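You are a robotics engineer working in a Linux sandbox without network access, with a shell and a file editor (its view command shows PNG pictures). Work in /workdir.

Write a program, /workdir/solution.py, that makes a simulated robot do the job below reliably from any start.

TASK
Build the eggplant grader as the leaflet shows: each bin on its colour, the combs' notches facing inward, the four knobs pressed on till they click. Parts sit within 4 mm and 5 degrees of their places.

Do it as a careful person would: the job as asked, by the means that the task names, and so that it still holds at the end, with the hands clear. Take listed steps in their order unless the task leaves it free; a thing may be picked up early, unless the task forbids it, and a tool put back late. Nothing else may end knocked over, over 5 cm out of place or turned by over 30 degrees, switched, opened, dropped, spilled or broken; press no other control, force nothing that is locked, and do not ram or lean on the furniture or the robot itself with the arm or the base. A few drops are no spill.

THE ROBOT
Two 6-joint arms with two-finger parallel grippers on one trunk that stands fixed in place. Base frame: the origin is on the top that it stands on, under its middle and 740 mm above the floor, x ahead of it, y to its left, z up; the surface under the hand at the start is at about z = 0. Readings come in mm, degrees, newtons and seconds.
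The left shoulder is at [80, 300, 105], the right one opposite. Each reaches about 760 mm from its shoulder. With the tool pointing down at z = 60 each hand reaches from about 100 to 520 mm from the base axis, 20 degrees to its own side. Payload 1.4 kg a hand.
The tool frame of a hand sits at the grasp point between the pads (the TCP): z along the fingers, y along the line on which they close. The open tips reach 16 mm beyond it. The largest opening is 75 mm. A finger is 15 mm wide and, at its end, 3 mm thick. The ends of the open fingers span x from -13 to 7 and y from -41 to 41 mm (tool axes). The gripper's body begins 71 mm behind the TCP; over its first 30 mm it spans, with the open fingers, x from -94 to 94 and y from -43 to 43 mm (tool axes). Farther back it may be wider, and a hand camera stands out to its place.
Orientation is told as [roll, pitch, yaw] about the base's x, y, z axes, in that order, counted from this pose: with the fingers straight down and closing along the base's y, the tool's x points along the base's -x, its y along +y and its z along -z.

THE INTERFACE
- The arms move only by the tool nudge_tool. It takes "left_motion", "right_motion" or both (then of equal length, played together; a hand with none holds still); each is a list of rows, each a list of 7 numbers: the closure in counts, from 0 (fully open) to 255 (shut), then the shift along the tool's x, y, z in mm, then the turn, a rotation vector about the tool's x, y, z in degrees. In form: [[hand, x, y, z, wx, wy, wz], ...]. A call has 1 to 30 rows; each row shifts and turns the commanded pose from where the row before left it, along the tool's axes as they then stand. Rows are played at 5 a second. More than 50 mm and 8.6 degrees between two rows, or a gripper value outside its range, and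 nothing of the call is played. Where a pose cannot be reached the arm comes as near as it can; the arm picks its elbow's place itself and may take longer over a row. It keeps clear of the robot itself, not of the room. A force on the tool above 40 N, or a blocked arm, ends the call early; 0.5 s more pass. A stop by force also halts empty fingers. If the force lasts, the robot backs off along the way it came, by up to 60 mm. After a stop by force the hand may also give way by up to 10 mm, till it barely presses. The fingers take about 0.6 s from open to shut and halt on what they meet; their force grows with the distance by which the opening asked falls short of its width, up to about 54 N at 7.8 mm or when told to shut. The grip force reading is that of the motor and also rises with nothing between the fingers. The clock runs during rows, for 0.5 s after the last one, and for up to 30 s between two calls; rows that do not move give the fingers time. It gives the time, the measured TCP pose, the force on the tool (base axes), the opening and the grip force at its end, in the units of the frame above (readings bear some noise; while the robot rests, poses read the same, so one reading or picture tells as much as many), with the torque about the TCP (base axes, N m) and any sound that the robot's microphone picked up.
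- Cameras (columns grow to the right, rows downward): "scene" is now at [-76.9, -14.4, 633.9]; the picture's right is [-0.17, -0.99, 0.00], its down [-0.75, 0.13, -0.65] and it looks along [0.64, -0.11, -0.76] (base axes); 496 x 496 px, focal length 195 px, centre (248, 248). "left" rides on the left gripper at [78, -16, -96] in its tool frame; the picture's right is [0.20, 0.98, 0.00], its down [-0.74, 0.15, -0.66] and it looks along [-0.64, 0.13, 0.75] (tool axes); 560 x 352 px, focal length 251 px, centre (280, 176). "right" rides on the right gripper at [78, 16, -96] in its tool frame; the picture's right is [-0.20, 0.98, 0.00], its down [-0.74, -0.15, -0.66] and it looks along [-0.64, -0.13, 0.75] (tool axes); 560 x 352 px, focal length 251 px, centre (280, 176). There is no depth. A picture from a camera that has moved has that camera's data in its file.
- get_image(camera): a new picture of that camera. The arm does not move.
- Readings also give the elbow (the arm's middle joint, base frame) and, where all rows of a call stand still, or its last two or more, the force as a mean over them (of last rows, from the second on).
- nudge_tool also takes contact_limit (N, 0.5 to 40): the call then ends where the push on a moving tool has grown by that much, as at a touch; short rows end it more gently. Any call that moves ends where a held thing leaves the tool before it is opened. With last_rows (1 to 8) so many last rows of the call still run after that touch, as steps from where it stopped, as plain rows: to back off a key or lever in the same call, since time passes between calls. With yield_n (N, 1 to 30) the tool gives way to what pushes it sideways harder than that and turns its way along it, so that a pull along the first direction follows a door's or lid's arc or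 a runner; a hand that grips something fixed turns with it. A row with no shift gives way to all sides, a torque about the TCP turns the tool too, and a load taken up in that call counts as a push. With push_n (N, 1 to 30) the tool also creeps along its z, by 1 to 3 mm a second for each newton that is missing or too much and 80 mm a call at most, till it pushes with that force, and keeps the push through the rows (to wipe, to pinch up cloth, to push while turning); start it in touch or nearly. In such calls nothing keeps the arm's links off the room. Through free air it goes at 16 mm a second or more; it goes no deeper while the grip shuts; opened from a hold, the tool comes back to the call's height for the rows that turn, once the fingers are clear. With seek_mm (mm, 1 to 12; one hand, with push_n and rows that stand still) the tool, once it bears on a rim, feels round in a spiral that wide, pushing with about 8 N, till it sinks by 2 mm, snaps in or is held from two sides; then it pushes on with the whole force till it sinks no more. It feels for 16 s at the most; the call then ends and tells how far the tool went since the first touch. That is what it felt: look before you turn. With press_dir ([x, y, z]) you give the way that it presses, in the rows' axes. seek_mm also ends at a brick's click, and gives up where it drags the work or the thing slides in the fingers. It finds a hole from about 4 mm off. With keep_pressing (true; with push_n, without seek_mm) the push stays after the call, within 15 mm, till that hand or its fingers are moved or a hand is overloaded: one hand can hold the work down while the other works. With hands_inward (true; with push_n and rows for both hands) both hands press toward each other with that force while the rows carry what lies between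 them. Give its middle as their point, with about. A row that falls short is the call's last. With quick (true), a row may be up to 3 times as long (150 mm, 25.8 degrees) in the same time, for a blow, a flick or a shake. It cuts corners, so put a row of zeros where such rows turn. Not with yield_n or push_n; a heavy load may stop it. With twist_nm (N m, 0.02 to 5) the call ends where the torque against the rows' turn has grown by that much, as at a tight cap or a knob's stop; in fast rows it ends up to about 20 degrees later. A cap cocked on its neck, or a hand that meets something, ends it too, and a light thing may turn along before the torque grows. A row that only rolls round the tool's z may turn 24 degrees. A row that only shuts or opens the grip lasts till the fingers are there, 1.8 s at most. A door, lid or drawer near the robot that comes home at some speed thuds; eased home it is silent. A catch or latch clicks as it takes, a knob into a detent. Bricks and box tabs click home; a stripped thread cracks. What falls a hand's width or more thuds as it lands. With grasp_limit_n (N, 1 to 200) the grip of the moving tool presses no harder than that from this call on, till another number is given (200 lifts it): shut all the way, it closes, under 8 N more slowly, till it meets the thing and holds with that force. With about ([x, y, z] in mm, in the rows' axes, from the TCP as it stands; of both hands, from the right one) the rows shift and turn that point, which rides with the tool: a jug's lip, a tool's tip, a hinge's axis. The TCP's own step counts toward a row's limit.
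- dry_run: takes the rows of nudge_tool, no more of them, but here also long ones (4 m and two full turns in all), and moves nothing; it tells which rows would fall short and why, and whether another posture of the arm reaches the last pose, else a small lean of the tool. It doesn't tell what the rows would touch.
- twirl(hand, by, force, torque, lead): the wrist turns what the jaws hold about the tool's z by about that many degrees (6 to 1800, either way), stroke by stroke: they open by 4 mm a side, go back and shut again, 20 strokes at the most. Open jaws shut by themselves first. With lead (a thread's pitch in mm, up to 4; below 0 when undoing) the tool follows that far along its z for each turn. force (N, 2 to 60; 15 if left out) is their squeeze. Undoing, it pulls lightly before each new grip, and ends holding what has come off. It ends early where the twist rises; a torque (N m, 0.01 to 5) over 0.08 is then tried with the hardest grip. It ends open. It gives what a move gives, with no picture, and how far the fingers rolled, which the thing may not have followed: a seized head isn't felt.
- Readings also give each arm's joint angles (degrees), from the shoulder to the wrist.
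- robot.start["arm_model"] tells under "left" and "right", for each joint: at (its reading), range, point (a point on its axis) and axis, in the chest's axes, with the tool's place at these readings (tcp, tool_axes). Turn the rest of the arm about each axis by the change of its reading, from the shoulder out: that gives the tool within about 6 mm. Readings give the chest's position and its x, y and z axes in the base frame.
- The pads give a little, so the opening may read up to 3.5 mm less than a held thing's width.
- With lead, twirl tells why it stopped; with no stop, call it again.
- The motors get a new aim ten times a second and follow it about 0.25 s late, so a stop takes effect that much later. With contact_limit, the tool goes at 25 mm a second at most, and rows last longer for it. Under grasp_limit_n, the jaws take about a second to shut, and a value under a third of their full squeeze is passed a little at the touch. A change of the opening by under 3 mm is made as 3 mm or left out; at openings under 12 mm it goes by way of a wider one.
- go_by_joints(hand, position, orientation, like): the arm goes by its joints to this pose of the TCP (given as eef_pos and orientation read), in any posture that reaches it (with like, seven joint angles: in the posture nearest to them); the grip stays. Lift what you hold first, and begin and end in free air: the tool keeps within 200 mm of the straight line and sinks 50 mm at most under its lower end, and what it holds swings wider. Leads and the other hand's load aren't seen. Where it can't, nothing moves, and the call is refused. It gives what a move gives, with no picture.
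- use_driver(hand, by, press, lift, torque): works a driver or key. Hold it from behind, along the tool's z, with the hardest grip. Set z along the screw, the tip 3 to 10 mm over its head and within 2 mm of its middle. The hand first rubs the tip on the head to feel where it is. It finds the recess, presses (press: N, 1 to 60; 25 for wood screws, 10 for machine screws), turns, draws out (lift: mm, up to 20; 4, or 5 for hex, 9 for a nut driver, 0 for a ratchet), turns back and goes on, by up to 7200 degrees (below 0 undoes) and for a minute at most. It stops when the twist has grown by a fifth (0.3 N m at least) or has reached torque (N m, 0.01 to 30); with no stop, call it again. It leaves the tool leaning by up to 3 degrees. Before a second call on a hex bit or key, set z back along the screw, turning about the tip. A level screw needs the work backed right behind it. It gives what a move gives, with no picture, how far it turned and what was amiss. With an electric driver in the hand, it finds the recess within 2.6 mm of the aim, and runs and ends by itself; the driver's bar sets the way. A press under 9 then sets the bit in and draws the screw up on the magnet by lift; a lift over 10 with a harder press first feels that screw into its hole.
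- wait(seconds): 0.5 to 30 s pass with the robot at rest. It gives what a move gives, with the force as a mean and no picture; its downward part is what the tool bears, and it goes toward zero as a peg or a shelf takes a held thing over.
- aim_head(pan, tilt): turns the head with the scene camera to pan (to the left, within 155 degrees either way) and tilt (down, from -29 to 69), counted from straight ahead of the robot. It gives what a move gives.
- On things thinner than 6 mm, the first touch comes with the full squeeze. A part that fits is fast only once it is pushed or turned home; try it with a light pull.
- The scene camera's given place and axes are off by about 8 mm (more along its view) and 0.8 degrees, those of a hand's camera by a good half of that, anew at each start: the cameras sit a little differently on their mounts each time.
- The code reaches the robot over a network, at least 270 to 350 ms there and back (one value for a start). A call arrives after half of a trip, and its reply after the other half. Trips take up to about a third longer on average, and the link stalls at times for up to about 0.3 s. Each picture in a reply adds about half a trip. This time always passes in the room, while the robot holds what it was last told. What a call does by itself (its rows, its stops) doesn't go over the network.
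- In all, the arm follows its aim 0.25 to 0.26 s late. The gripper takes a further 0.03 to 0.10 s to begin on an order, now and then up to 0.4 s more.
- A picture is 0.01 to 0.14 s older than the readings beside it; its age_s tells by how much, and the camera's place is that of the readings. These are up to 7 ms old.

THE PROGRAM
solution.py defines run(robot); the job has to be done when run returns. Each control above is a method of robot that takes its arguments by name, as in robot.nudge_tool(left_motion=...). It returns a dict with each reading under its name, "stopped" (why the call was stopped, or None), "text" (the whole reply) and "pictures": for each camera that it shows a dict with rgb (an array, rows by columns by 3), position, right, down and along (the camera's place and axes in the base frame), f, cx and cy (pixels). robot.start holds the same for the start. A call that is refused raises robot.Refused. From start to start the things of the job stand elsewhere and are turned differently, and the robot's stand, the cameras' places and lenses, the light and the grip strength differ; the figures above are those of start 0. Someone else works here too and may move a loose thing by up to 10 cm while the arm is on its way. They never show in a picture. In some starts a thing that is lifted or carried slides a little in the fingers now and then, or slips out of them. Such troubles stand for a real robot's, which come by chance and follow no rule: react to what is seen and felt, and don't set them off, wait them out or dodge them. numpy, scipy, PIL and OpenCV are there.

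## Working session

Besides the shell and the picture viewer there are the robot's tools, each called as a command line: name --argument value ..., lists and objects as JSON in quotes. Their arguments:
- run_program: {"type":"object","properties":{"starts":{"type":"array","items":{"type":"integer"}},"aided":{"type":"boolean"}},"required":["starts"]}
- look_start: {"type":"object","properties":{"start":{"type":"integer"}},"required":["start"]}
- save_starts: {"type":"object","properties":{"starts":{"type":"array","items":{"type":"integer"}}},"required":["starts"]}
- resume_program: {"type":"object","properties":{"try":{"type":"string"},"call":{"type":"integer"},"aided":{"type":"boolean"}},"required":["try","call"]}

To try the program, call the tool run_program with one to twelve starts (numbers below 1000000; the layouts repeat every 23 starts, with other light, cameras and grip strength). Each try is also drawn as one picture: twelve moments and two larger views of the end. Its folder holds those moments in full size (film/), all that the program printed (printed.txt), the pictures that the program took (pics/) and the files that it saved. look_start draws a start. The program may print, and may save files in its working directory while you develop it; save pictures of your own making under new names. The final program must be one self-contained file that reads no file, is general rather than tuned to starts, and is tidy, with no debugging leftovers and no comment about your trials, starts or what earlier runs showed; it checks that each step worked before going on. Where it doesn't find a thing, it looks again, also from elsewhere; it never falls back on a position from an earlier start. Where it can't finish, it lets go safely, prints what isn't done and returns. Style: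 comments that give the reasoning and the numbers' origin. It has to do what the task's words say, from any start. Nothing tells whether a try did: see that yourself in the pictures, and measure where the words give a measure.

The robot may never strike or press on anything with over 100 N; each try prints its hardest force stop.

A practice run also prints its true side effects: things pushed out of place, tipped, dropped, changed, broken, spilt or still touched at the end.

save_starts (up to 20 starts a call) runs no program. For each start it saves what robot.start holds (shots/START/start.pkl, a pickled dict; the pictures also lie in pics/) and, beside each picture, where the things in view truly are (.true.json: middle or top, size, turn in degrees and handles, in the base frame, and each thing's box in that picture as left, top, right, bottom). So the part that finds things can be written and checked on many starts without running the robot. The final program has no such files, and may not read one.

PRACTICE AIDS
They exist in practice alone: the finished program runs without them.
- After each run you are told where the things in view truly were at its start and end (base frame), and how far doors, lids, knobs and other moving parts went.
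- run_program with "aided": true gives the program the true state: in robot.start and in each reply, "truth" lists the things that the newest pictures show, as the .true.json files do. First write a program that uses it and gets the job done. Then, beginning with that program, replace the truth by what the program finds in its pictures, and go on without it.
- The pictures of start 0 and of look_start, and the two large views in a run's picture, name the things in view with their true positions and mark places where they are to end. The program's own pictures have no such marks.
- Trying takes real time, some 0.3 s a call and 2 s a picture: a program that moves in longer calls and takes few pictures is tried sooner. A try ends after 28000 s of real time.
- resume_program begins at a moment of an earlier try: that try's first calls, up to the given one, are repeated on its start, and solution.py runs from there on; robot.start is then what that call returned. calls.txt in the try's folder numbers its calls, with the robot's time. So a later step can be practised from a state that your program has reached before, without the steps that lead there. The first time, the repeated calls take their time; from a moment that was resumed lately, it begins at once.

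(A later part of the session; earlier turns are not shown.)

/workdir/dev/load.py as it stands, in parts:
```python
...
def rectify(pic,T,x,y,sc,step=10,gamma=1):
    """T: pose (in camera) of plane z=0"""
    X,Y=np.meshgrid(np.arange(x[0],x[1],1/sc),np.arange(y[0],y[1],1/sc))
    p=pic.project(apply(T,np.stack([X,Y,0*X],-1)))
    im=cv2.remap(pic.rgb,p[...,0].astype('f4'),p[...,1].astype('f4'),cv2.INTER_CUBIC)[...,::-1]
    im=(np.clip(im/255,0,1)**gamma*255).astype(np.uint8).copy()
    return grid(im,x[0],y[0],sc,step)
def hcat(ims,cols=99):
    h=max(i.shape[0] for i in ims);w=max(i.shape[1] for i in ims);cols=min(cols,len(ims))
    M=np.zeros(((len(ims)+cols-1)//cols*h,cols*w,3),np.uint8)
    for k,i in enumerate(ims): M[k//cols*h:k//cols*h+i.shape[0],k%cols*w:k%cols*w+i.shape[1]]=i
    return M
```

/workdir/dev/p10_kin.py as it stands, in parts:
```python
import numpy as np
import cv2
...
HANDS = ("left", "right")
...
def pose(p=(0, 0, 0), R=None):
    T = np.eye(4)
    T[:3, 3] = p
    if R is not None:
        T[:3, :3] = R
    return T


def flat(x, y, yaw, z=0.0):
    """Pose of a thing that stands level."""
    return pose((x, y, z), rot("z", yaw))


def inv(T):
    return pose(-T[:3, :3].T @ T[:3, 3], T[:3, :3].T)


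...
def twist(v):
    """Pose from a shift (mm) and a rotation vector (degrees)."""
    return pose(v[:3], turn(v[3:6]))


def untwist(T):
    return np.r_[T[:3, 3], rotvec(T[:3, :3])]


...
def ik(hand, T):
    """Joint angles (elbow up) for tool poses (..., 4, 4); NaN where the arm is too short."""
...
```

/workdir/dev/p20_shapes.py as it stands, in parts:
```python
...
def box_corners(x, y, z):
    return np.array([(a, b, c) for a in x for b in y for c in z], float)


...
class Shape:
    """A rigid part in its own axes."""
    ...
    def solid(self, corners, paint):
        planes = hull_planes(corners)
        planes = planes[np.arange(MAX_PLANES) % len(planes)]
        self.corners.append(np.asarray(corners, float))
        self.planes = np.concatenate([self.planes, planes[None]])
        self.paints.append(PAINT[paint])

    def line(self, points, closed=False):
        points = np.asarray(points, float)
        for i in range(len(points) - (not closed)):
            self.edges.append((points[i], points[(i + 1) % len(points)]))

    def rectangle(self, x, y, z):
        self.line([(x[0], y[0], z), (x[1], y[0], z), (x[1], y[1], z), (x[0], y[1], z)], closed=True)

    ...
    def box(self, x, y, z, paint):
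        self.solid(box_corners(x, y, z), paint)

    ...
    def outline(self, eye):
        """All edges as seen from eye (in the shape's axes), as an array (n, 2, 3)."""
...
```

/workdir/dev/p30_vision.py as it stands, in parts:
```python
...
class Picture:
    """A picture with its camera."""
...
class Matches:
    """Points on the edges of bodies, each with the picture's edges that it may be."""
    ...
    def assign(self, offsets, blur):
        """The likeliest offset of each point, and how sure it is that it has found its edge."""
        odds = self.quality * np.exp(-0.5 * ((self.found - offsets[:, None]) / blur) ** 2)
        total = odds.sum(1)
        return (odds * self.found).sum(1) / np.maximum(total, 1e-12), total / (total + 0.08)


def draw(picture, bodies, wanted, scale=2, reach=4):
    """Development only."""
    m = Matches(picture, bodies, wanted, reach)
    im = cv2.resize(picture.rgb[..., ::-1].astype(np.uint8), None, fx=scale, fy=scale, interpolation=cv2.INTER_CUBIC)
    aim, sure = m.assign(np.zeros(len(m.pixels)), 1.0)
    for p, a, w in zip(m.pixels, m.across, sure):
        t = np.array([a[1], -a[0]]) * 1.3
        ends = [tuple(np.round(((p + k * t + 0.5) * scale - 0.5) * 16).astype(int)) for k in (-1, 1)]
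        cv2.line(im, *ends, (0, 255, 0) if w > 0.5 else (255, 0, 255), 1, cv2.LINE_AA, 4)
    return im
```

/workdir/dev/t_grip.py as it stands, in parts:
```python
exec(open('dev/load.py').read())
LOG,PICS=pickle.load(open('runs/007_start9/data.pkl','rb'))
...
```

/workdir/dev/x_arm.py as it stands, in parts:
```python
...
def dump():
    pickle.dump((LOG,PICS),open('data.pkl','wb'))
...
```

View /workdir/v/a.png

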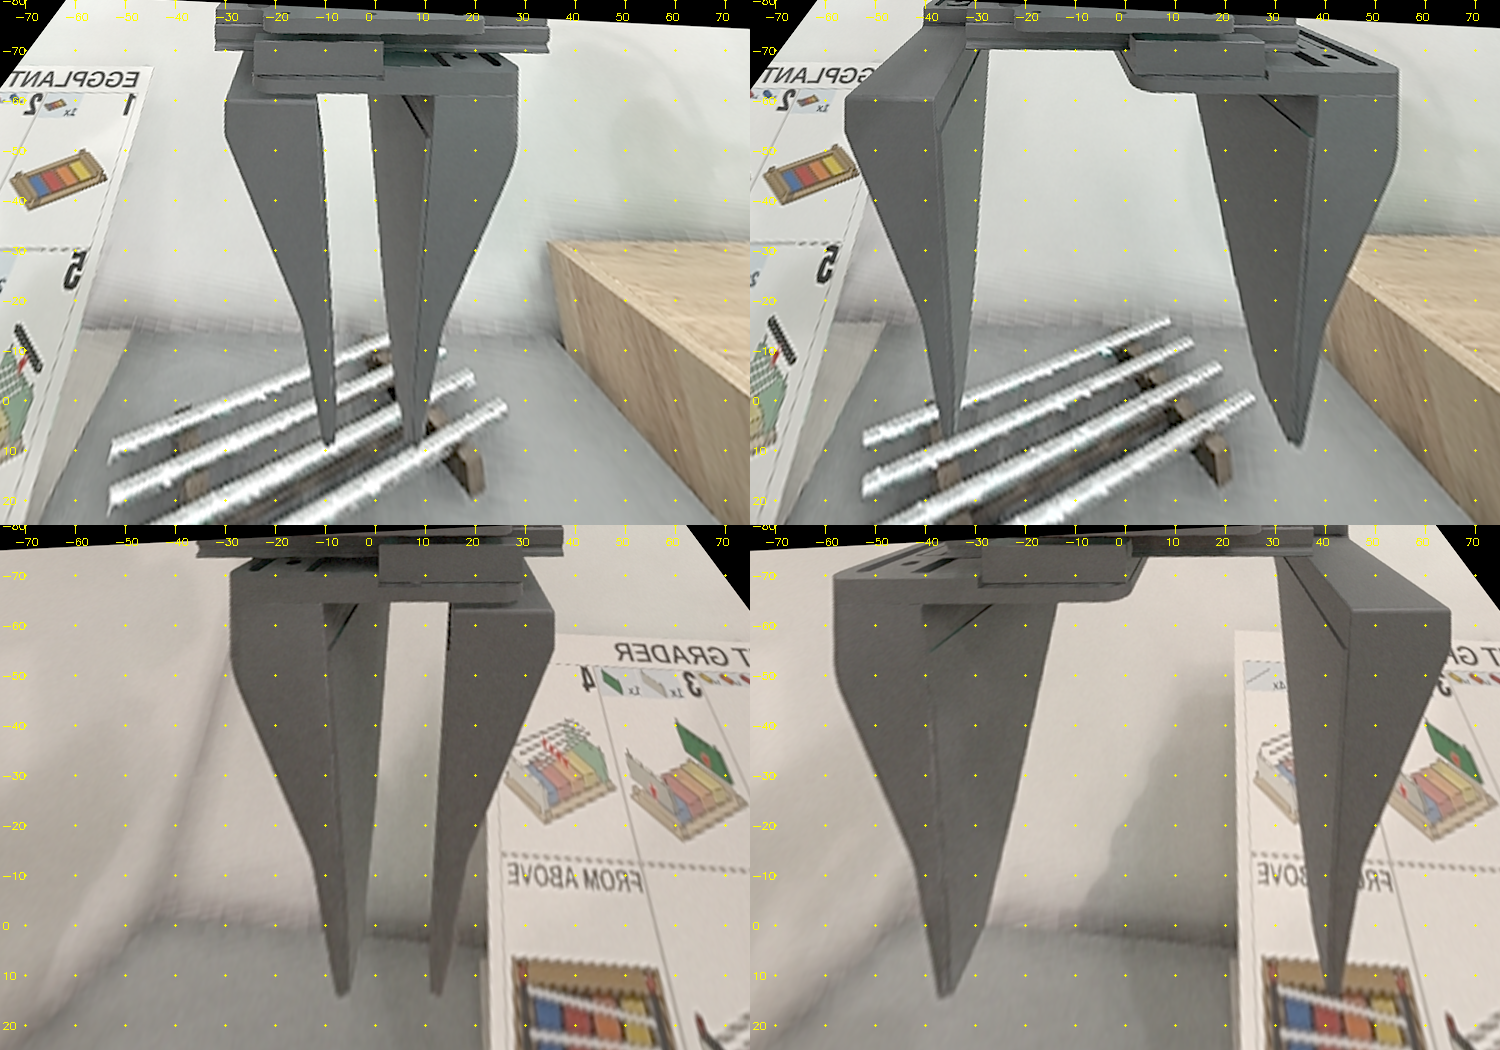

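```bash
cd /workdir; python3 - <<'E'
s=open('dev/p30_vision.py').read()
i=s.index('def draw(')
draw=s[i:]
s=s[:i]+'''# (how far to search, then the blur of each round), in pixels
WIDE = ((24, (12, 9, 7, 5, 4)), (10, (4, 3, 2.2, 1.6)), (4, (1.4, 1.0, 0.8, 0.8)))
NEAR = WIDE[1:]
FINE = WIDE[2:]
EDGE_NOISE = 0.8                 # pixels; more than a point's scatter, as neighbours err alike


class Fit:
    """Parameters x that lay bodies on the edges in one or more pictures.

    views: [(picture, shapes, numbers of the wanted ones)]; place(x): for each view, the poses of
    its shapes in the camera; prior(x): what is known beforehand, as errors over their spreads.
    """

    def __init__(self, views, place, x, prior, schedule):
        x = np.array(x, float)
        for reach, blurs in schedule:
            matches = [Matches(pic, list(zip(shapes, poses)), wanted, reach)
                       for (pic, shapes, wanted), poses in zip(views, place(x))]

            def offsets(x):
                return [m.offsets(poses) for m, poses in zip(matches, place(x))]

            J = jacobian(lambda x: np.concatenate(offsets(x)), x)
            P = jacobian(prior, x)
            for blur in blurs:
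                now = offsets(x)
                aim, sure = map(np.concatenate, zip(*[m.assign(o, blur) for m, o in zip(matches, now)]))
                weight = sure / max(EDGE_NOISE, 0.6 * blur) ** 2
                H = J.T @ (J * weight[:, None]) + P.T @ P
                x = x + np.linalg.solve(H, J.T @ (weight * (aim - np.concatenate(now))) - P.T @ prior(x))
        self.x, self.cov, self.matches = x, np.linalg.inv(H), matches
        self.sure = [m.assign(o, 1.0)[1] for m, o in zip(matches, offsets(x))]
        self.strain = float(np.sum(prior(x) ** 2))

    def support(self, body=None):
        """How many points (of that body) were in view, and how many of them lie on an edge."""
        sure = np.concatenate([s if body is None else s[m.body == body] for s, m in zip(self.sure, self.matches)])
        return len(sure), float(sure.sum())


def jacobian(function, x, step=1e-3):
    y = function(x)
    return np.array([(function(x + step * e) - y) / step for e in np.eye(len(x))]).T
'''
open('dev/p30_vision.py','w').write(s)
open('dev/load.py','a').write(draw+'''
def fit_dims(views,build,dims,free,x,place,prior,schedule,dsig=5.0):
    """views: [(pic,wanted)]; build(dims,i)->shapes of view i; x: list of pose blocks; place(x,i)->poses; view i depends on blocks dep[i]"""
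    dims=dict(dims);d0=np.array([dims[k] for k in free]);x=np.array(x,float);nd=len(free)
    for reach,blurs in schedule:
        built=build(dims);var=[build({**dims,k:dims[k]+0.01}) for k in free]
        P=place(x);Ms=[Matches(pic,list(zip(built[i],P[i])),w,reach) for i,(pic,w) in enumerate(views)]
        Jd=[]
        for i,m in enumerate(Ms):
            cols=np.zeros((len(m.body),nd));keep=m.local.copy();o0=m.offsets(P[i])
            for j in range(nd):
                for b in views[i][1]:
                    E=var[j][i][b].outline(inv(P[i][b])[:3,3]);r=m.body==b
                    m.local[r]=E[m.edge[r],0]+m.share[r,None]*(E[m.edge[r],1]-E[m.edge[r],0])
                cols[:,j]=(m.offsets(P[i])-o0)/0.01
            m.local=keep;Jd.append(cols)
        offs=lambda x:[m.offsets(p) for m,p in zip(Ms,place(x))]
        J=np.hstack([jacobian(lambda x:np.concatenate(offs(x)),x),np.vstack(Jd)]);Pj=jacobian(prior,x)
        dd=np.zeros(nd);dc=np.array([dims[k] for k in free])
        for blur in blurs:
            now=[o+j@dd for o,j in zip(offs(x),Jd)]
            aim,sure=map(np.concatenate,zip(*[m.assign(o,blur) for m,o in zip(Ms,now)]))
            w=sure/max(.8,.6*blur)**2;r=aim-np.concatenate(now)
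            H=J.T@(J*w[:,None]);g=J.T@(w*r);n=len(x)
            H[:n,:n]+=Pj.T@Pj;g[:n]-=Pj.T@prior(x);H[n:,n:]+=np.eye(nd)/dsig**2;g[n:]-=(dc+dd-d0)/dsig**2
            s=np.linalg.solve(H,g);x=x+s[:n];dd+=s[n:]
        for k,v in zip(free,dc+dd): dims[k]=float(v)
    sd=np.sqrt(np.diag(np.linalg.inv(H)))[n:]
    print('pts',len(r),'sure %.2f rms %.2f'%(sure.mean(),np.sqrt((sure*r*r).sum()/sure.sum())),' '.join('%s=%.2f(%.2f)'%(k,dims[k],e) for k,e in zip(free,sd)))
    return dims,x
''')
E
cat > dev/t_finger.py <<'E'
exec(open('dev/load.py').read())
def finger(d,side,w):
    S=Shape()
    inner=lambda z:w/2+d['g']+d['toe']*(d['zt']-z)/76
    X=lambda z:d['x0']+d['xs']*(d['zt']-z)/76
    P=lambda x,y,z:(x,side*y,z)
    ti=P(X(d['zt']),inner(d['zt']),d['zt']);to=P(X(d['zt']),w/2+d['t0'],d['zt'])
    ko=P(X(d['zk']),w/2+d['t1'],d['zk']);ki=P(X(d['zk']),inner(d['zk']),d['zk'])
    so=P(X(-50),w/2+d['t2'],-50);si=P(X(-50),inner(-50),-50)
    tb=P(d['xb'],inner(d['zt']),d['zt']);kb=P(d['xk'],inner(d['zk']),d['zk']);sb=P(d['xk']-45,inner(-50),-50)
    S.solid([ti,to,ko,ki,tb,kb],'robot');S.solid([ko,ki,kb,so,si,sb],'robot')
    S.solid(box_corners((-94,7),(side*inner(-50),side*(w/2+d['t2']+1)),(-50,-75)),'robot')
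    m=lambda a,b,s:np.array(a)+s*(np.array(b)-a)
    S.line([to,ko]);S.line([m(ko,so,.1),m(ko,so,.9)]);S.line([ti,ki,si]);S.line([tb,kb]);S.line([ti,to]);S.line([ti,tb])
    return S
body=Shape();body.box((-94,12),(-45,45),(-100,-60),'robot')
dims=dict(g=0,toe=2.5,zt=16,x0=6,xs=0,t0=2,t1=6.5,zk=-12,t2=22,xb=-3,xk=-32)
LOG,PICS=pickle.load(open('runs/007_start9/data.pkl','rb'))
CAM={'left':twist(np.array([78.3,-16.2,-96.4,-34.4,-27.97,74.73])),'right':twist(np.array([78.3,16.2,-96.6,-29.56,-36.26,96.8]))}
items=[(Picture(P['pic']),P['cam'],P['width'],i//5) for i,P in enumerate(PICS[:10]) if P['width']>10]
g=2
for s in range(23):
    if s==9: continue
    d=pickle.load(open(f'shots/{s}/start.pkl','rb'))
    for h in HANDS: items.append((Picture(d['pictures'][h]),h,75.0,g));g+=1
def build(d):
    c={w:[finger(d,1,w),finger(d,-1,w),body] for w in set(i[2] for i in items)}
    return [c[i[2]] for i in items]
sig=np.array([4,4,4,.5,.5,.5])
x=np.zeros((g,6))
B=build(dims)
for k in range(g):
    idx=[i for i in range(len(items)) if items[i][3]==k]
    best=None
    for st in [(0,0,0),(4,0,0),(-4,0,0),(0,4,0),(0,-4,0),(0,0,4),(0,0,-4)]:
        F=Fit([(items[i][0],B[i],[0,1]) for i in idx],lambda x:[[inv(CAM[items[i][1]]@twist(x))]*3 for i in idx],[*st,0,0,0],lambda x:x/sig,WIDE)
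        if best is None or F.support()[1]>best.support()[1]: best=F
    x[k]=best.x
def place(x):
    x=x.reshape(-1,6);return [[inv(CAM[i[1]]@twist(x[i[3]]))]*3 for i in items]
x=x.ravel()
for it in range(2):
    dims,x=fit_dims([(i[0],[0,1]) for i in items],build,dims,['toe','x0','xs','t0','t1','zk','t2','xb','xk','zt','g'],x,place,lambda x:(x.reshape(-1,6)/sig).ravel(),NEAR,2.0)
X=x.reshape(-1,6);print(X[:8],X.mean(0),X.std(0))
B=build(dims);P=place(x)
cv2.imwrite('v/a.png',hcat([draw(items[i][0],list(zip(B[i],P[i])),[0,1])[200:,200:1000] for i in [0,3,8,9]],2))
E
time python3 dev/t_finger.py
```

```text
pts 6674 sure 0.84 rms 0.34 toe=4.38(0.12) x0=6.25(0.55) xs=0.28(0.23) t0=2.62(0.07) t1=7.28(0.08) zk=-12.07(0.58) t2=22.90(0.25) xb=-5.23(0.56) xk=-31.94(0.58) zt=14.51(0.58) g=-0.32(0.06)
pts 6665 sure 0.84 rms 0.34 toe=4.41(0.13) x0=6.12(0.55) xs=0.35(0.23) t0=2.62(0.07) t1=7.27(0.08) zk=-12.19(0.58) t2=22.81(0.25) xb=-5.44(0.56) xk=-32.24(0.58) zt=14.45(0.58) g=-0.30(0.06)
[[-1.14 -1.79 -9.56  0.01  0.3   0.38]
 [-1.49  0.92  0.49  0.27 -0.37 -0.12]
 [ 2.76 -0.61 -1.73  0.14  0.12 -0.55]
 [-0.84 -3.95  4.56 -0.04  0.64 -0.34]
 [-1.31 -4.08 -9.94  0.18 -0.67 -0.19]
 [ 1.5  -2.58 -4.84 -0.13  1.21 -0.23]
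 [ 4.14  4.71  3.88  0.3  -0.14 -0.4 ]
 [-2.95 -1.54 -0.82  0.05  0.63 -0.61]] [-0.31  0.19  0.19  0.1   0.05 -0.02] [2.9  2.42 5.45 0.22 0.73 0.38]
real	0m13.594s
user	0m13.862s
sys	0m0.572s
```

View /workdir/v/a.png

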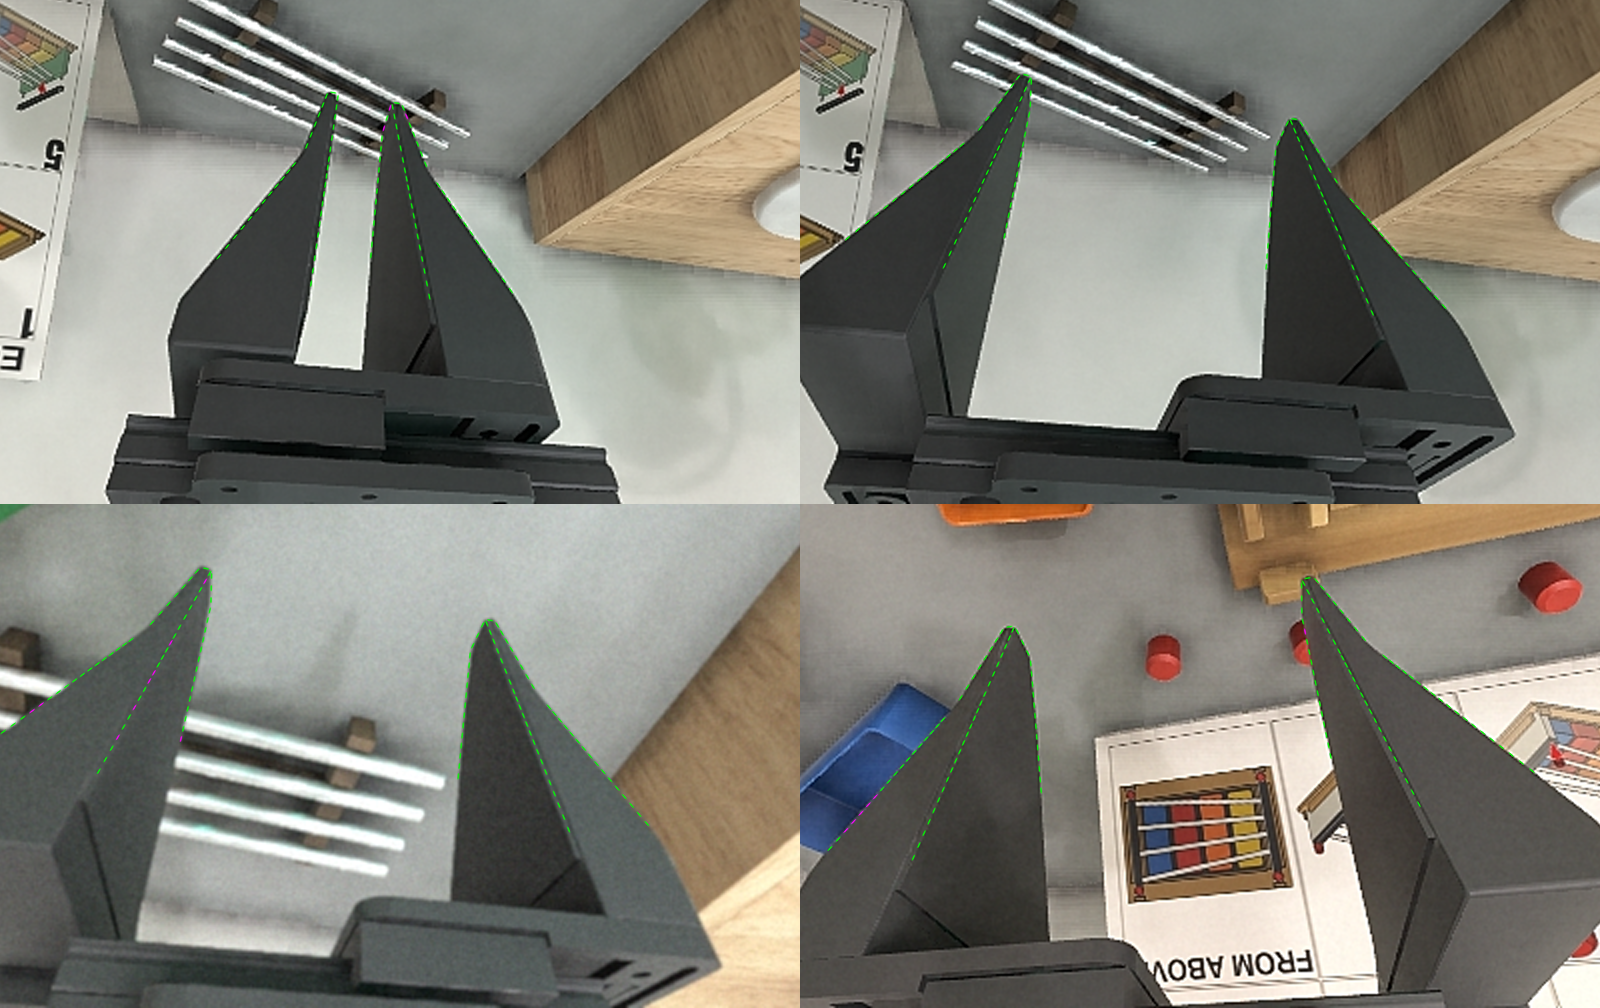

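```bash
cd /workdir
cat > dev/p25_parts.py <<'E'


# ---------------------------------------------------------------------------
# The gripper and the parts.  Sizes in mm, measured from close pictures.
# ---------------------------------------------------------------------------

# Where each hand's camera should sit (shift, rotation vector), from the interface's description
CAMERA_MOUNT = {"left": twist(np.array([78.3, -16.2, -96.4, -34.4, -27.97, 74.73])),
                "right": twist(np.array([78.3, 16.2, -96.6, -29.56, -36.26, 96.8]))}
FULL_OPENING = 75.0
TIP = 14.5                   # the fingers end this far beyond the TCP


@lru_cache(maxsize=200)
def gripper_shape(opening):
    """Two fins, straight on the camera's side (+x), and the body."""
    shape = Shape()
    for side in (-1, 1):
        def at(x, out, z):
            return np.array([x, side * (opening / 2 + out), z])

        tip_in, tip_out, tip_back = at(6.1, -0.3, TIP), at(6.1, 2.6, TIP), at(-5.4, -0.3, TIP)
        knee_in, knee_out, knee_back = at(6.2, 1.25, -12.2), at(6.2, 7.3, -12.2), at(-32.2, 1.25, -12.2)
        root_in, root_out, root_back = at(6.4, 3.45, -50), at(6.4, 22.8, -50), at(-77, 3.45, -50)
        shape.solid([tip_in, tip_out, tip_back, knee_in, knee_out, knee_back], "robot")
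        shape.solid([knee_in, knee_out, knee_back, root_in, root_out, root_back], "robot")
        shape.box((-94, 7), (root_in[1], root_out[1] + side), (-75, -50), "robot")
        shape.line([root_in, knee_in, tip_in, tip_out, knee_out, 0.1 * knee_out + 0.9 * root_out])
        shape.line([tip_in, tip_back, knee_back])
    shape.box((-94, 12), (-45, 45), (-100, -60), "robot")
    return shape
E
sed -i 's/^import numpy as np$/from functools import lru_cache\n\nimport numpy as np/' dev/p10_kin.py
cat > dev/t_base.py <<'E'
exec(open('dev/load.py').read())
COL=['yellow','orange','red','blue']
def base(d,fine=True):
    S=Shape();T=d['T']
    S.box((-163,163),(-114,114),(0,T),'wood');S.rectangle((-163,163),(-114,114),T)
    for i,c in enumerate(COL):
        x=(i-1.5)*d['P']
        for xs,ys in [((x-d['fw'],x+d['fw']),(d['f0'],d['f1'])),((x-d['lw'],x+d['lw']),(d['l0'],d['l1']))]:
            S.box(xs,ys,(T,T+0.2),c);S.rectangle(xs,ys,T+0.2)
    for x in (-d['P'],0,d['P']):
        S.box((x-d['rw'],x+d['rw']),(-d['ry'],d['ry']),(T,d['rz']),'wood')
    for s in (-1,1):
        S.box((-d['bx'],d['bx']),(s*d['b0'],s*d['b1']),(T,d['bz']),'wood')
        if fine: S.rectangle((-d['bx'],d['bx']),(s*d['b0'],s*d['b1']),d['bz'])
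        for k in (-1,1):
            sec=[(d['g'],T),(d['g'],d['zc']),(d['gc'],d['zt']),(d['go'],d['zt']),(d['go'],T)]
            S.solid([(s*d['XC']+k*a,y,z) for a,z in sec for y in(-d['yl'],d['yl'])],'wood')
            if fine:
                for a,z in sec[1:4]: S.line([(s*d['XC']+k*a,y,z) for y in(-d['yl'],d['yl'])])
                for y in(-d['yl'],d['yl']): S.line([(s*d['XC']+k*a,y,z) for a,z in sec])
            sec=[(d['s0'],T),(d['s0'],d['sz']),(d['sc'],d['st']),(d['s1'],d['st']),(d['s1'],T)]
            S.solid([(s*d['XC']+x,k*a,z) for a,z in sec for x in(-d['sx'],d['sx'])],'wood')
            if fine:
                for a,z in sec[1:4]: S.line([(s*d['XC']+x,k*a,z) for x in(-d['sx'],d['sx'])])
                for x in(-d['sx'],d['sx']): S.line([(s*d['XC']+x,k*a,z) for a,z in sec])
    return S
dims=dict(T=10,P=60,fw=24.5,f0=-69,f1=69,lw=27,l0=-109,l1=-85,rw=1.5,ry=77,rz=14,bx=121,b0=77,b1=82,bz=14,XC=141,g=9,zc=28,gc=12,go=17,zt=32,yl=83,s0=105,sz=24,sc=108,st=28,s1=113,sx=11)
def load_run(run,B):
    LOG,PICS=pickle.load(open(f'runs/{run}/data.pkl','rb'))
    out=[];mount={}
    for P in PICS:
        if P['cam']=='scene': continue
        P['p']=Picture(P['pic']);out.append(P)
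    for h in HANDS:
        PP=[P for P in out if P['cam']==h][:5]
        best=None
        for st in [(0,0,0),(0,0,6),(0,0,-6)]:
            F=Fit([(P['p'],[gripper_shape(P['width'])],[0]) for P in PP],lambda x:[[inv(CAMERA_MOUNT[h]@twist(x))] for P in PP],[*st,0,0,0],lambda x:x/[3,3,6,.5,.5,.5],WIDE)
            if best is None or F.support()[1]>best.support()[1]: best=F
        mount[h]=best.x
    for P in out: P['mount']=twist(mount[P['cam']]);P['grip']=inv(CAMERA_MOUNT[P['cam']]@P['mount']);P['run']=run;P['B']=B
    return out
if __name__=='__main__' and len(sys.argv)>1:
    A=load_run('005_start0',flat(340,-113,-90))+load_run('007_start9',flat(216,4,91))
    S=base(dims,False);good=[]
    rng=np.random.default_rng(0)
    for i,P in enumerate(A):
        C=P['p'].camera@P['mount'];best=None
        pl=lambda x:[[inv(C@twist(x))@P['B'],P['grip']]]
        sh=[S,gripper_shape(P['width'])]
        if len(Matches(P['p'],list(zip(sh,pl(np.zeros(6))[0])),[0],4).body)<120: continue
        for t in range(6):
            F=Fit([(P['p'],sh,[0])],pl,rng.normal(size=6)*[4,4,4,1.5,1.5,1.5]*(t>0),lambda x:x/[10,10,10,4,4,4],WIDE)
            if best is None or F.support()[1]>best.support()[1]: best=F
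        n,k=best.support();print(i,P['cam'],n,'%.2f'%(k/max(n,1)),best.x,end=' | ' if i%2 else '\n')
        if k>0.45*n and k>70: P['C']=C@twist(best.x);good.append(i)
    pickle.dump(A,open('dev/A.pkl','wb'))
E
time python3 dev/t_base.py go
```

```text
0 right 332 0.87 [  6.78 -10.94   1.66  -2.5   -3.42   2.11]
1 right 428 0.82 [ 8.07 -8.27  4.39 -1.91 -3.63  1.91] | 2 right 490 0.86 [ 7.48 -7.05  4.78 -1.7  -3.65  2.04]
3 right 473 0.77 [11.29 -5.15  2.53 -0.51 -4.1   1.28] | 4 right 402 0.81 [12.82  0.53  0.98  1.09 -3.94  1.64]
5 right 465 0.83 [ 7.01 -2.96  5.06 -1.21 -2.16  3.06] | 6 right 444 0.84 [ 8.7  -7.89  2.08 -1.62 -3.59  1.79]
7 right 261 0.87 [10.49 -8.87  1.24 -2.18 -4.21  2.16] | 8 right 359 0.86 [ 8.49 -6.08  2.72 -1.23 -3.78  1.97]
9 right 347 0.73 [ 9.79  0.61 -1.27  1.48 -3.65  1.99] | 10 right 331 0.48 [14.18  3.41 -8.46  2.16 -4.34  1.98]
11 right 139 0.92 [ 9.83 -9.07  1.2  -3.26 -4.02  1.85] | 12 right 179 0.79 [ 5.59 -5.65  0.69 -1.8  -2.96  2.56]
13 right 443 0.80 [ 7.65 -4.61  5.62 -1.54 -3.72  2.1 ] | 14 right 234 0.82 [ 7.12 -2.73 -0.54  0.55 -3.9   1.69]
15 right 225 0.78 [10.92 -8.6  -3.13 -1.35 -4.08  1.78] | 16 right 127 0.83 [-0.8   4.61 -4.87  1.09 -2.88  1.29]
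20 right 241 0.90 [ 8.7  -6.71 -3.32 -0.94 -3.98  1.85]
25 right 221 0.90 [ 9.89 -5.53 -3.76 -0.82 -3.87  1.64] | 27 left 155 0.60 [21.84 -3.55 -6.21  4.22 -0.8  -6.29] | 28 left 158 0.86 [ 3.34 10.25  7.91  4.26  4.34  0.45]
29 left 129 0.86 [ 7.27 16.37  0.95  5.16  3.8   0.53] | 32 left 192 0.84 [5.79 6.65 8.21 3.63 4.47 1.6 ]
33 left 338 0.26 [-52.68  12.55  15.13   5.68   5.49   0.44] | 34 left 313 0.11 [ 7.64 11.71 15.2   5.43 -2.4  -3.47]
35 left 310 0.16 [-12.81  33.69 -12.92   9.63   0.09   2.36] | 36 left 312 0.29 [-40.96   4.43  28.11   5.16   2.55  -0.73]
60 left 115 0.73 [ 1.15 -6.   -6.86  2.46 -4.06 -3.94]
62 left 160 0.67 [  0.05  15.98 -23.1    0.19   0.26   0.28]
63 left 187 0.83 [13.22  3.83  6.5   6.03 -2.56 -0.  ] | 72 right 398 0.79 [ 5.12  0.75  1.89 -0.77 -1.99  2.97]
73 right 387 0.77 [  0.12 -11.21   3.45  -1.91  -1.92   2.69] | 74 right 357 0.76 [14.55 -0.57  5.31 -0.66 -3.44  2.39]
75 right 327 0.66 [  5.36  -3.59 -10.31  -1.48  -3.28   3.03] | 76 right 250 0.67 [ 9.55  1.83  1.96 -0.23 -2.76  3.3 ]
77 right 472 0.74 [ 5.69 -2.58  0.86  0.16 -2.72  2.53] | 78 right 384 0.70 [ 8.99 -6.    2.99  0.19 -2.12  3.37]
79 right 276 0.79 [ 9.12  0.78 -1.91 -0.02 -1.62  2.79] | 80 right 461 0.75 [ 1.83 -3.04  5.63 -1.32 -2.05  2.84]
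82 right 139 0.48 [19.83 59.54 -4.87  5.69 -0.55  3.57]
84 right 150 0.62 [-16.65   6.02 -14.15   2.09  -1.17   3.26]
real	0m18.498s
user	0m17.856s
sys	0m1.412s
```

```bash
cd /workdir; cat > dev/t_base2.py <<'E'
exec(open('dev/t_base.py').read())
A=pickle.load(open('dev/A.pkl','rb'))
G=[P for i,P in enumerate(A) if 'C' in P and i not in (27,62,82,84)]
views=[(P['p'],[0]) for P in G]
def place(x): return [[inv(P['C']@twist(v))@P['B'],P['grip']] for P,v in zip(G,x.reshape(-1,6))]
x=np.zeros(6*len(G));prior=lambda x:(x.reshape(-1,6)/[10,10,10,4,4,4]).ravel()
def build(fine):
    def f(d):
        S=base(d,fine);return [[S,gripper_shape(75.0)]]*len(G)
    return f
dims,x=fit_dims(views,build(False),dims,['P','fw','f0','f1','lw','l0','l1'],x,place,prior,NEAR)
dims,x=fit_dims(views,build(False),dims,['P','fw','f0','f1','lw','l0','l1'],x,place,prior,NEAR)
for it in range(3):
  dims,x=fit_dims(views,build(True),dims,['P','fw','f0','f1','lw','l0','l1','bx','b0','b1','bz','XC','g','zc','gc','go','zt','yl','s0','sz','sc','st','s1','sx'],x,place,prior,NEAR)
for P,v in zip(G,x.reshape(-1,6)): P['C']=P['C']@twist(v)
pickle.dump((A,dims),open('dev/A2.pkl','wb'))
S=base(dims)
cv2.imwrite('v/a.png',hcat([draw(A[i]['p'],[(S,inv(A[i]['C'])@A[i]['B']),(gripper_shape(75.),A[i]['grip'])],[0],3)[y:y+500,x:x+900] for i,x,y in [(12,300,50),(10,200,0),(79,300,0),(77,300,50)]],2))
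E
time python3 dev/t_base2.py
```

```text
pts 10254 sure 0.83 rms 0.36 P=60.85(0.02) fw=24.18(0.01) f0=-68.20(0.04) f1=68.78(0.06) lw=27.18(0.03) l0=-110.49(0.04) l1=-86.24(0.04)
pts 10257 sure 0.83 rms 0.36 P=60.84(0.02) fw=24.18(0.01) f0=-68.19(0.04) f1=68.79(0.06) lw=27.18(0.03) l0=-110.48(0.04) l1=-86.23(0.04)
pts 18065 sure 0.85 rms 0.36 P=60.87(0.02) fw=24.21(0.01) f0=-68.36(0.03) f1=68.57(0.04) lw=27.19(0.03) l0=-110.57(0.03) l1=-86.36(0.03) bx=120.05(0.27) b0=77.31(0.05) b1=81.57(0.04) bz=14.67(0.08) XC=139.75(0.03) g=9.66(0.03) zc=30.08(0.08) gc=9.83(0.02) go=15.26(0.01) zt=30.04(0.04) yl=80.16(0.04) s0=105.04(0.07) sz=26.13(0.60) sc=106.50(0.06) st=29.56(0.07) s1=112.42(0.05) sx=11.40(0.04)
pts 18962 sure 0.85 rms 0.34 P=60.87(0.02) fw=24.20(0.01) f0=-68.34(0.03) f1=68.64(0.04) lw=27.18(0.03) l0=-110.53(0.03) l1=-86.35(0.03) bx=119.70(0.30) b0=77.29(0.05) b1=81.59(0.04) bz=14.78(0.08) XC=139.65(0.03) g=9.66(0.02) zc=30.38(0.05) gc=9.75(0.02) go=15.19(0.01) zt=30.18(0.04) yl=80.14(0.04) s0=105.00(0.07) sz=27.39(0.64) sc=106.46(0.06) st=29.65(0.07) s1=112.25(0.05) sx=11.41(0.04)
pts 19206 sure 0.85 rms 0.35 P=60.87(0.01) fw=24.20(0.01) f0=-68.32(0.03) f1=68.65(0.04) lw=27.19(0.03) l0=-110.50(0.03) l1=-86.33(0.03) bx=119.67(0.27) b0=77.20(0.05) b1=81.63(0.04) bz=14.92(0.07) XC=139.65(0.03) g=9.66(0.02) zc=30.38(0.05) gc=9.75(0.02) go=15.18(0.01) zt=30.18(0.04) yl=80.12(0.04) s0=105.45(0.06) sz=30.95(0.10) sc=106.40(0.08) st=29.71(0.07) s1=112.19(0.05) sx=11.39(0.04)
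real	0m13.613s
user	0m15.220s
sys	0m0.768s
```

View /workdir/v/a.png

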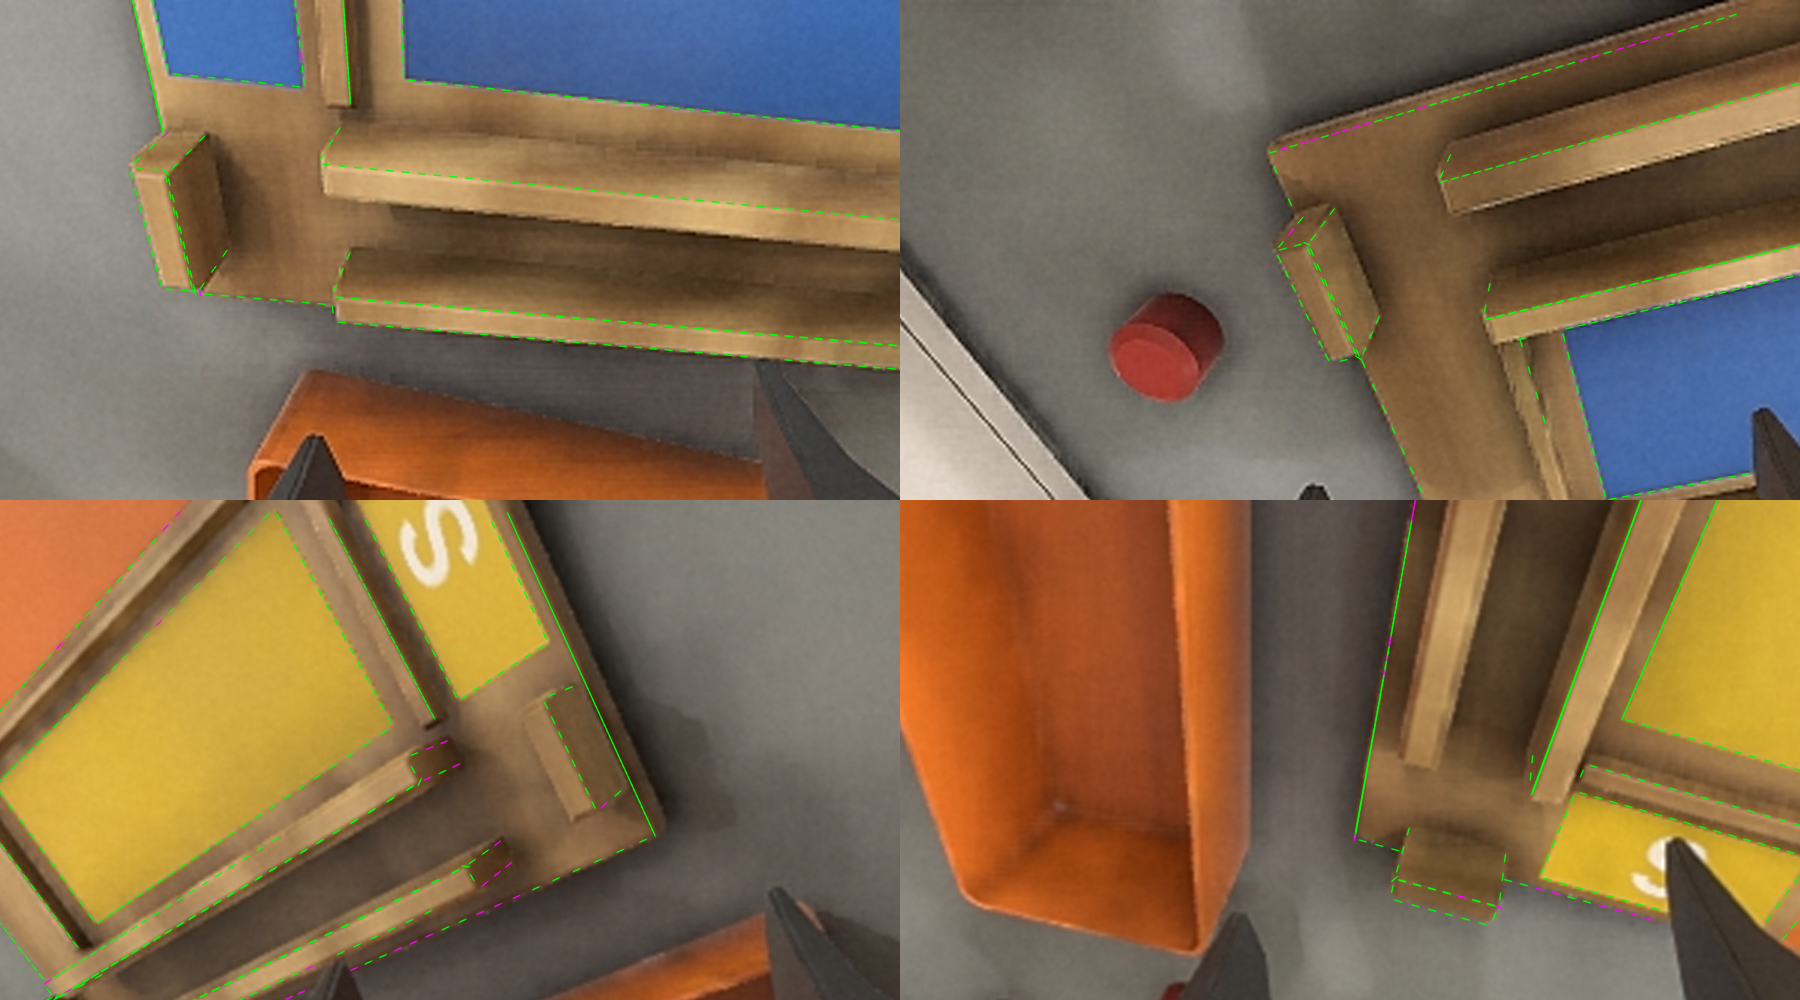

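```bash
cd /workdir
cat > dev/t_err.py <<'E'
exec(open('dev/load.py').read())
A,dims=pickle.load(open('dev/A2.pkl','rb'))
for i,P in enumerate(A):
    if 'C' not in P or i in (27,62,82,84): continue
    h=P['cam'];C=P['B']@pose((0,0,2))@inv(P['B'])@P['C']
    Tt=C@P['grip'];Tr=P['p'].camera@inv(CAMERA_MOUNT[h])
    qr=ik(h,Tr);qt=ik(h,Tt)
    print(i,h[0],qr.round(0),qt-qr,'tool',untwist(inv(Tr)@Tt).round(1))
E
python3 dev/t_err.py
```

```text
0 r [30. 20. 74. 85. 90. 30.] [ 0.69 -0.11  0.05  0.29  2.03  4.56] tool [ 0.4  0.9  0.2  1.8 -0.9  3.9]
1 r [34. 11. 87. 83. 90. 34.] [ 0.87 -0.21  0.3   0.19  2.1   4.89] tool [ 0.9  0.9  1.   1.9 -1.   4. ]
2 r [ 37.   5. 102.  73.  90.  37.] [ 0.8  -0.16  0.33  0.24  2.04  4.75] tool [ 0.7  0.1  1.4  1.8 -1.   4. ]
3 r [ 33.   6. 102.  72.  90. -12.] [ 1.04 -0.72  0.9  -0.35  2.04  4.68] tool [2.6 2.8 0.3 2.  0.2 3.6]
4 r [ 28.   7. 100.  72.  90. -61.] [ 0.65 -0.87  0.98 -0.58  1.62  4.24] tool [ 1.9  3.9 -0.9  1.2  1.1  3.6]
5 r [25. 23. 82. 85. 81. 83.] [ 0.56 -0.03 -0.05  0.09  1.55  4.36] tool [-1.3  2.3  1.4  0.2 -1.6  3.8]
6 r [ 20.   8. 107.  66.  90.  20.] [ 0.76 -0.72  0.82 -0.16  1.81  4.39] tool [ 2.4  0.5  0.6  1.7 -0.7  3.6]
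7 r [10. 20. 96. 74. 89. 10.] [ 0.49 -0.87  1.06 -0.77  1.67  4.19] tool [ 1.1  0.4  0.9  1.6 -0.9  3.7]
8 r [ 16.  -9. 126.  64.  90.  16.] [ 0.54 -0.9   0.98 -0.34  1.66  4.4 ] tool [ 2.1 -0.5  1.6  1.5 -0.8  3.9]
9 r [ 32.  -7. 123.  63.  90. -58.] [ 0.68 -0.65  0.53  0.02  2.    4.56] tool [ 3.8  3.4 -1.4  1.2  1.6  3.9]
10 r [ 19.  24.  88.  68.  90. -71.] [ 0.35 -1.15  1.5  -1.09  1.53  4.1 ] tool [ 2.6  4.  -1.5  1.2  1.1  3.8]
11 r [-0. 24. 89. 68. 90. 70.] [ 0.43 -0.21  0.07  0.61  1.59  4.1 ] tool [-0.8 -0.4 -0.   0.9 -1.4  3.7]
12 r [ -2.  -2. 119.  64.  90.  68.] [ 0.4  -0.49  0.37  0.43  1.2   4.16] tool [-0.4 -0.9  0.4  0.7 -1.   3.8]
13 r [44. 29. 81. 70. 90. 45.] [0.64 0.23 0.06 0.19 2.34 4.57] tool [-0.9  0.5  2.8  1.9 -1.4  3.9]
14 r [ 49.  43.  56.  75.  89. -20.] [ 0.5  -0.2   0.9  -0.55  2.47  4.34] tool [2.2 0.5 1.7 2.3 0.9 3.8]
15 r [ -6.  -1. 107.  74.  90.  -6.] [ 0.25 -1.22  1.16 -0.37  1.35  3.94] tool [ 4.   0.5  0.1  1.4 -0.3  3.7]
16 r [-6. 22. 91. 77. 91. -6.] [ 0.28 -2.3   1.38  0.01  2.35  4.4 ] tool [ 7.1 -1.4 -5.6  2.5 -0.7  4.2]
20 r [ -0. -18. 108.  71.  90.  -0.] [-0.03 -1.54  1.33 -0.23  1.4   3.84] tool [ 5.1 -1.2 -0.7  1.4 -0.5  3.9]
25 r [  0. -14. 104.  70.  90.   0.] [ 0.31 -1.36  1.2  -0.23  1.47  3.9 ] tool [ 4.4  0.  -1.   1.4 -0.5  3.6]
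28 l [-37. -10. 101.  81.  84. -37.] [ 3.94  3.18 -1.65  3.54  0.95  0.88] tool [-2.3 13.5  3.7 -2.7  4.7 -2.6]
29 l [-31.   3.  89.  79.  85. -30.] [ 2.61  3.72 -3.34  4.78  0.75 -0.19] tool [-1.1 11.1  2.3 -2.3  4.9 -2.3]
32 l [-43.   5.  84.  76.  76. -42.] [ 3.48  2.83 -2.36  4.49  1.25  0.57] tool [-2.1 17.3  6.4 -3.3  4.5 -1.6]
60 l [-25. -28. 111.  84.  87.  95.] [ 3.17  4.   -1.89  3.93 -0.9   2.72] tool [11.8 -8.1  3.6  6.3  0.8 -0.1]
63 l [-20.   6.  86.  82.  74.  24.] [ 1.4   4.63 -4.81  6.06 -0.82  1.  ] tool [7.5 7.3 0.5 1.8 5.8 1.4]
72 r [25.  9. 96. 81. 52. 44.] [-1.06 -0.63  0.53 -0.21  0.06  2.74] tool [-2.9 -0.3 -3.5 -0.7 -0.6  3.4]
73 r [56.  6. 87. 80. 83. 69.] [ 0.3  -0.87  1.31 -0.33  0.84  3.77] tool [ 0.6 -1.7  1.7  0.4 -0.7  3.5]
74 r [ 34.   5.  95.  78.  62. 112.] [-0.16 -0.18 -0.14  0.62  0.58  3.12] tool [-2.3  1.6 -1.3 -0.1 -0.6  3.4]
75 r [ 18.  18. 106.  75.  64.   3.] [-1.   -0.57  0.41 -0.53 -0.06  2.69] tool [-1.5 -1.  -2.2 -0.5 -1.   3.2]
76 r [ 29.  15. 106.  77.  84.  59.] [-0.81 -0.85  0.79 -0.9   0.28  3.13] tool [-4.   0.8 -0.1 -0.9 -0.5  3.8]
77 r [38. 16. 99. 64. 99.  8.] [-1.02 -0.81  1.38 -1.11 -0.6   2.45] tool [ 1.7 -1.7  2.5 -0.6 -0.3  3.5]
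78 r [ 80.  -2. 120.  76.  85. -82.] [ 0.18 -1.04  2.35 -1.67  0.3   4.6 ] tool [1.3 6.5 7.  0.4 0.3 4.4]
79 r [  9.   9. 112.  69.  70. 113.] [-0.93  0.42 -0.64  0.19 -0.07  2.31] tool [-2.   6.5 -2.8 -0.2  0.4  3.2]
80 r [49. 46. 57. 83. 62. 48.] [-0.34 -1.09  2.24 -1.61  0.85  3.69] tool [-3.5 -1.7  1.1  0.1 -1.   3.8]
```

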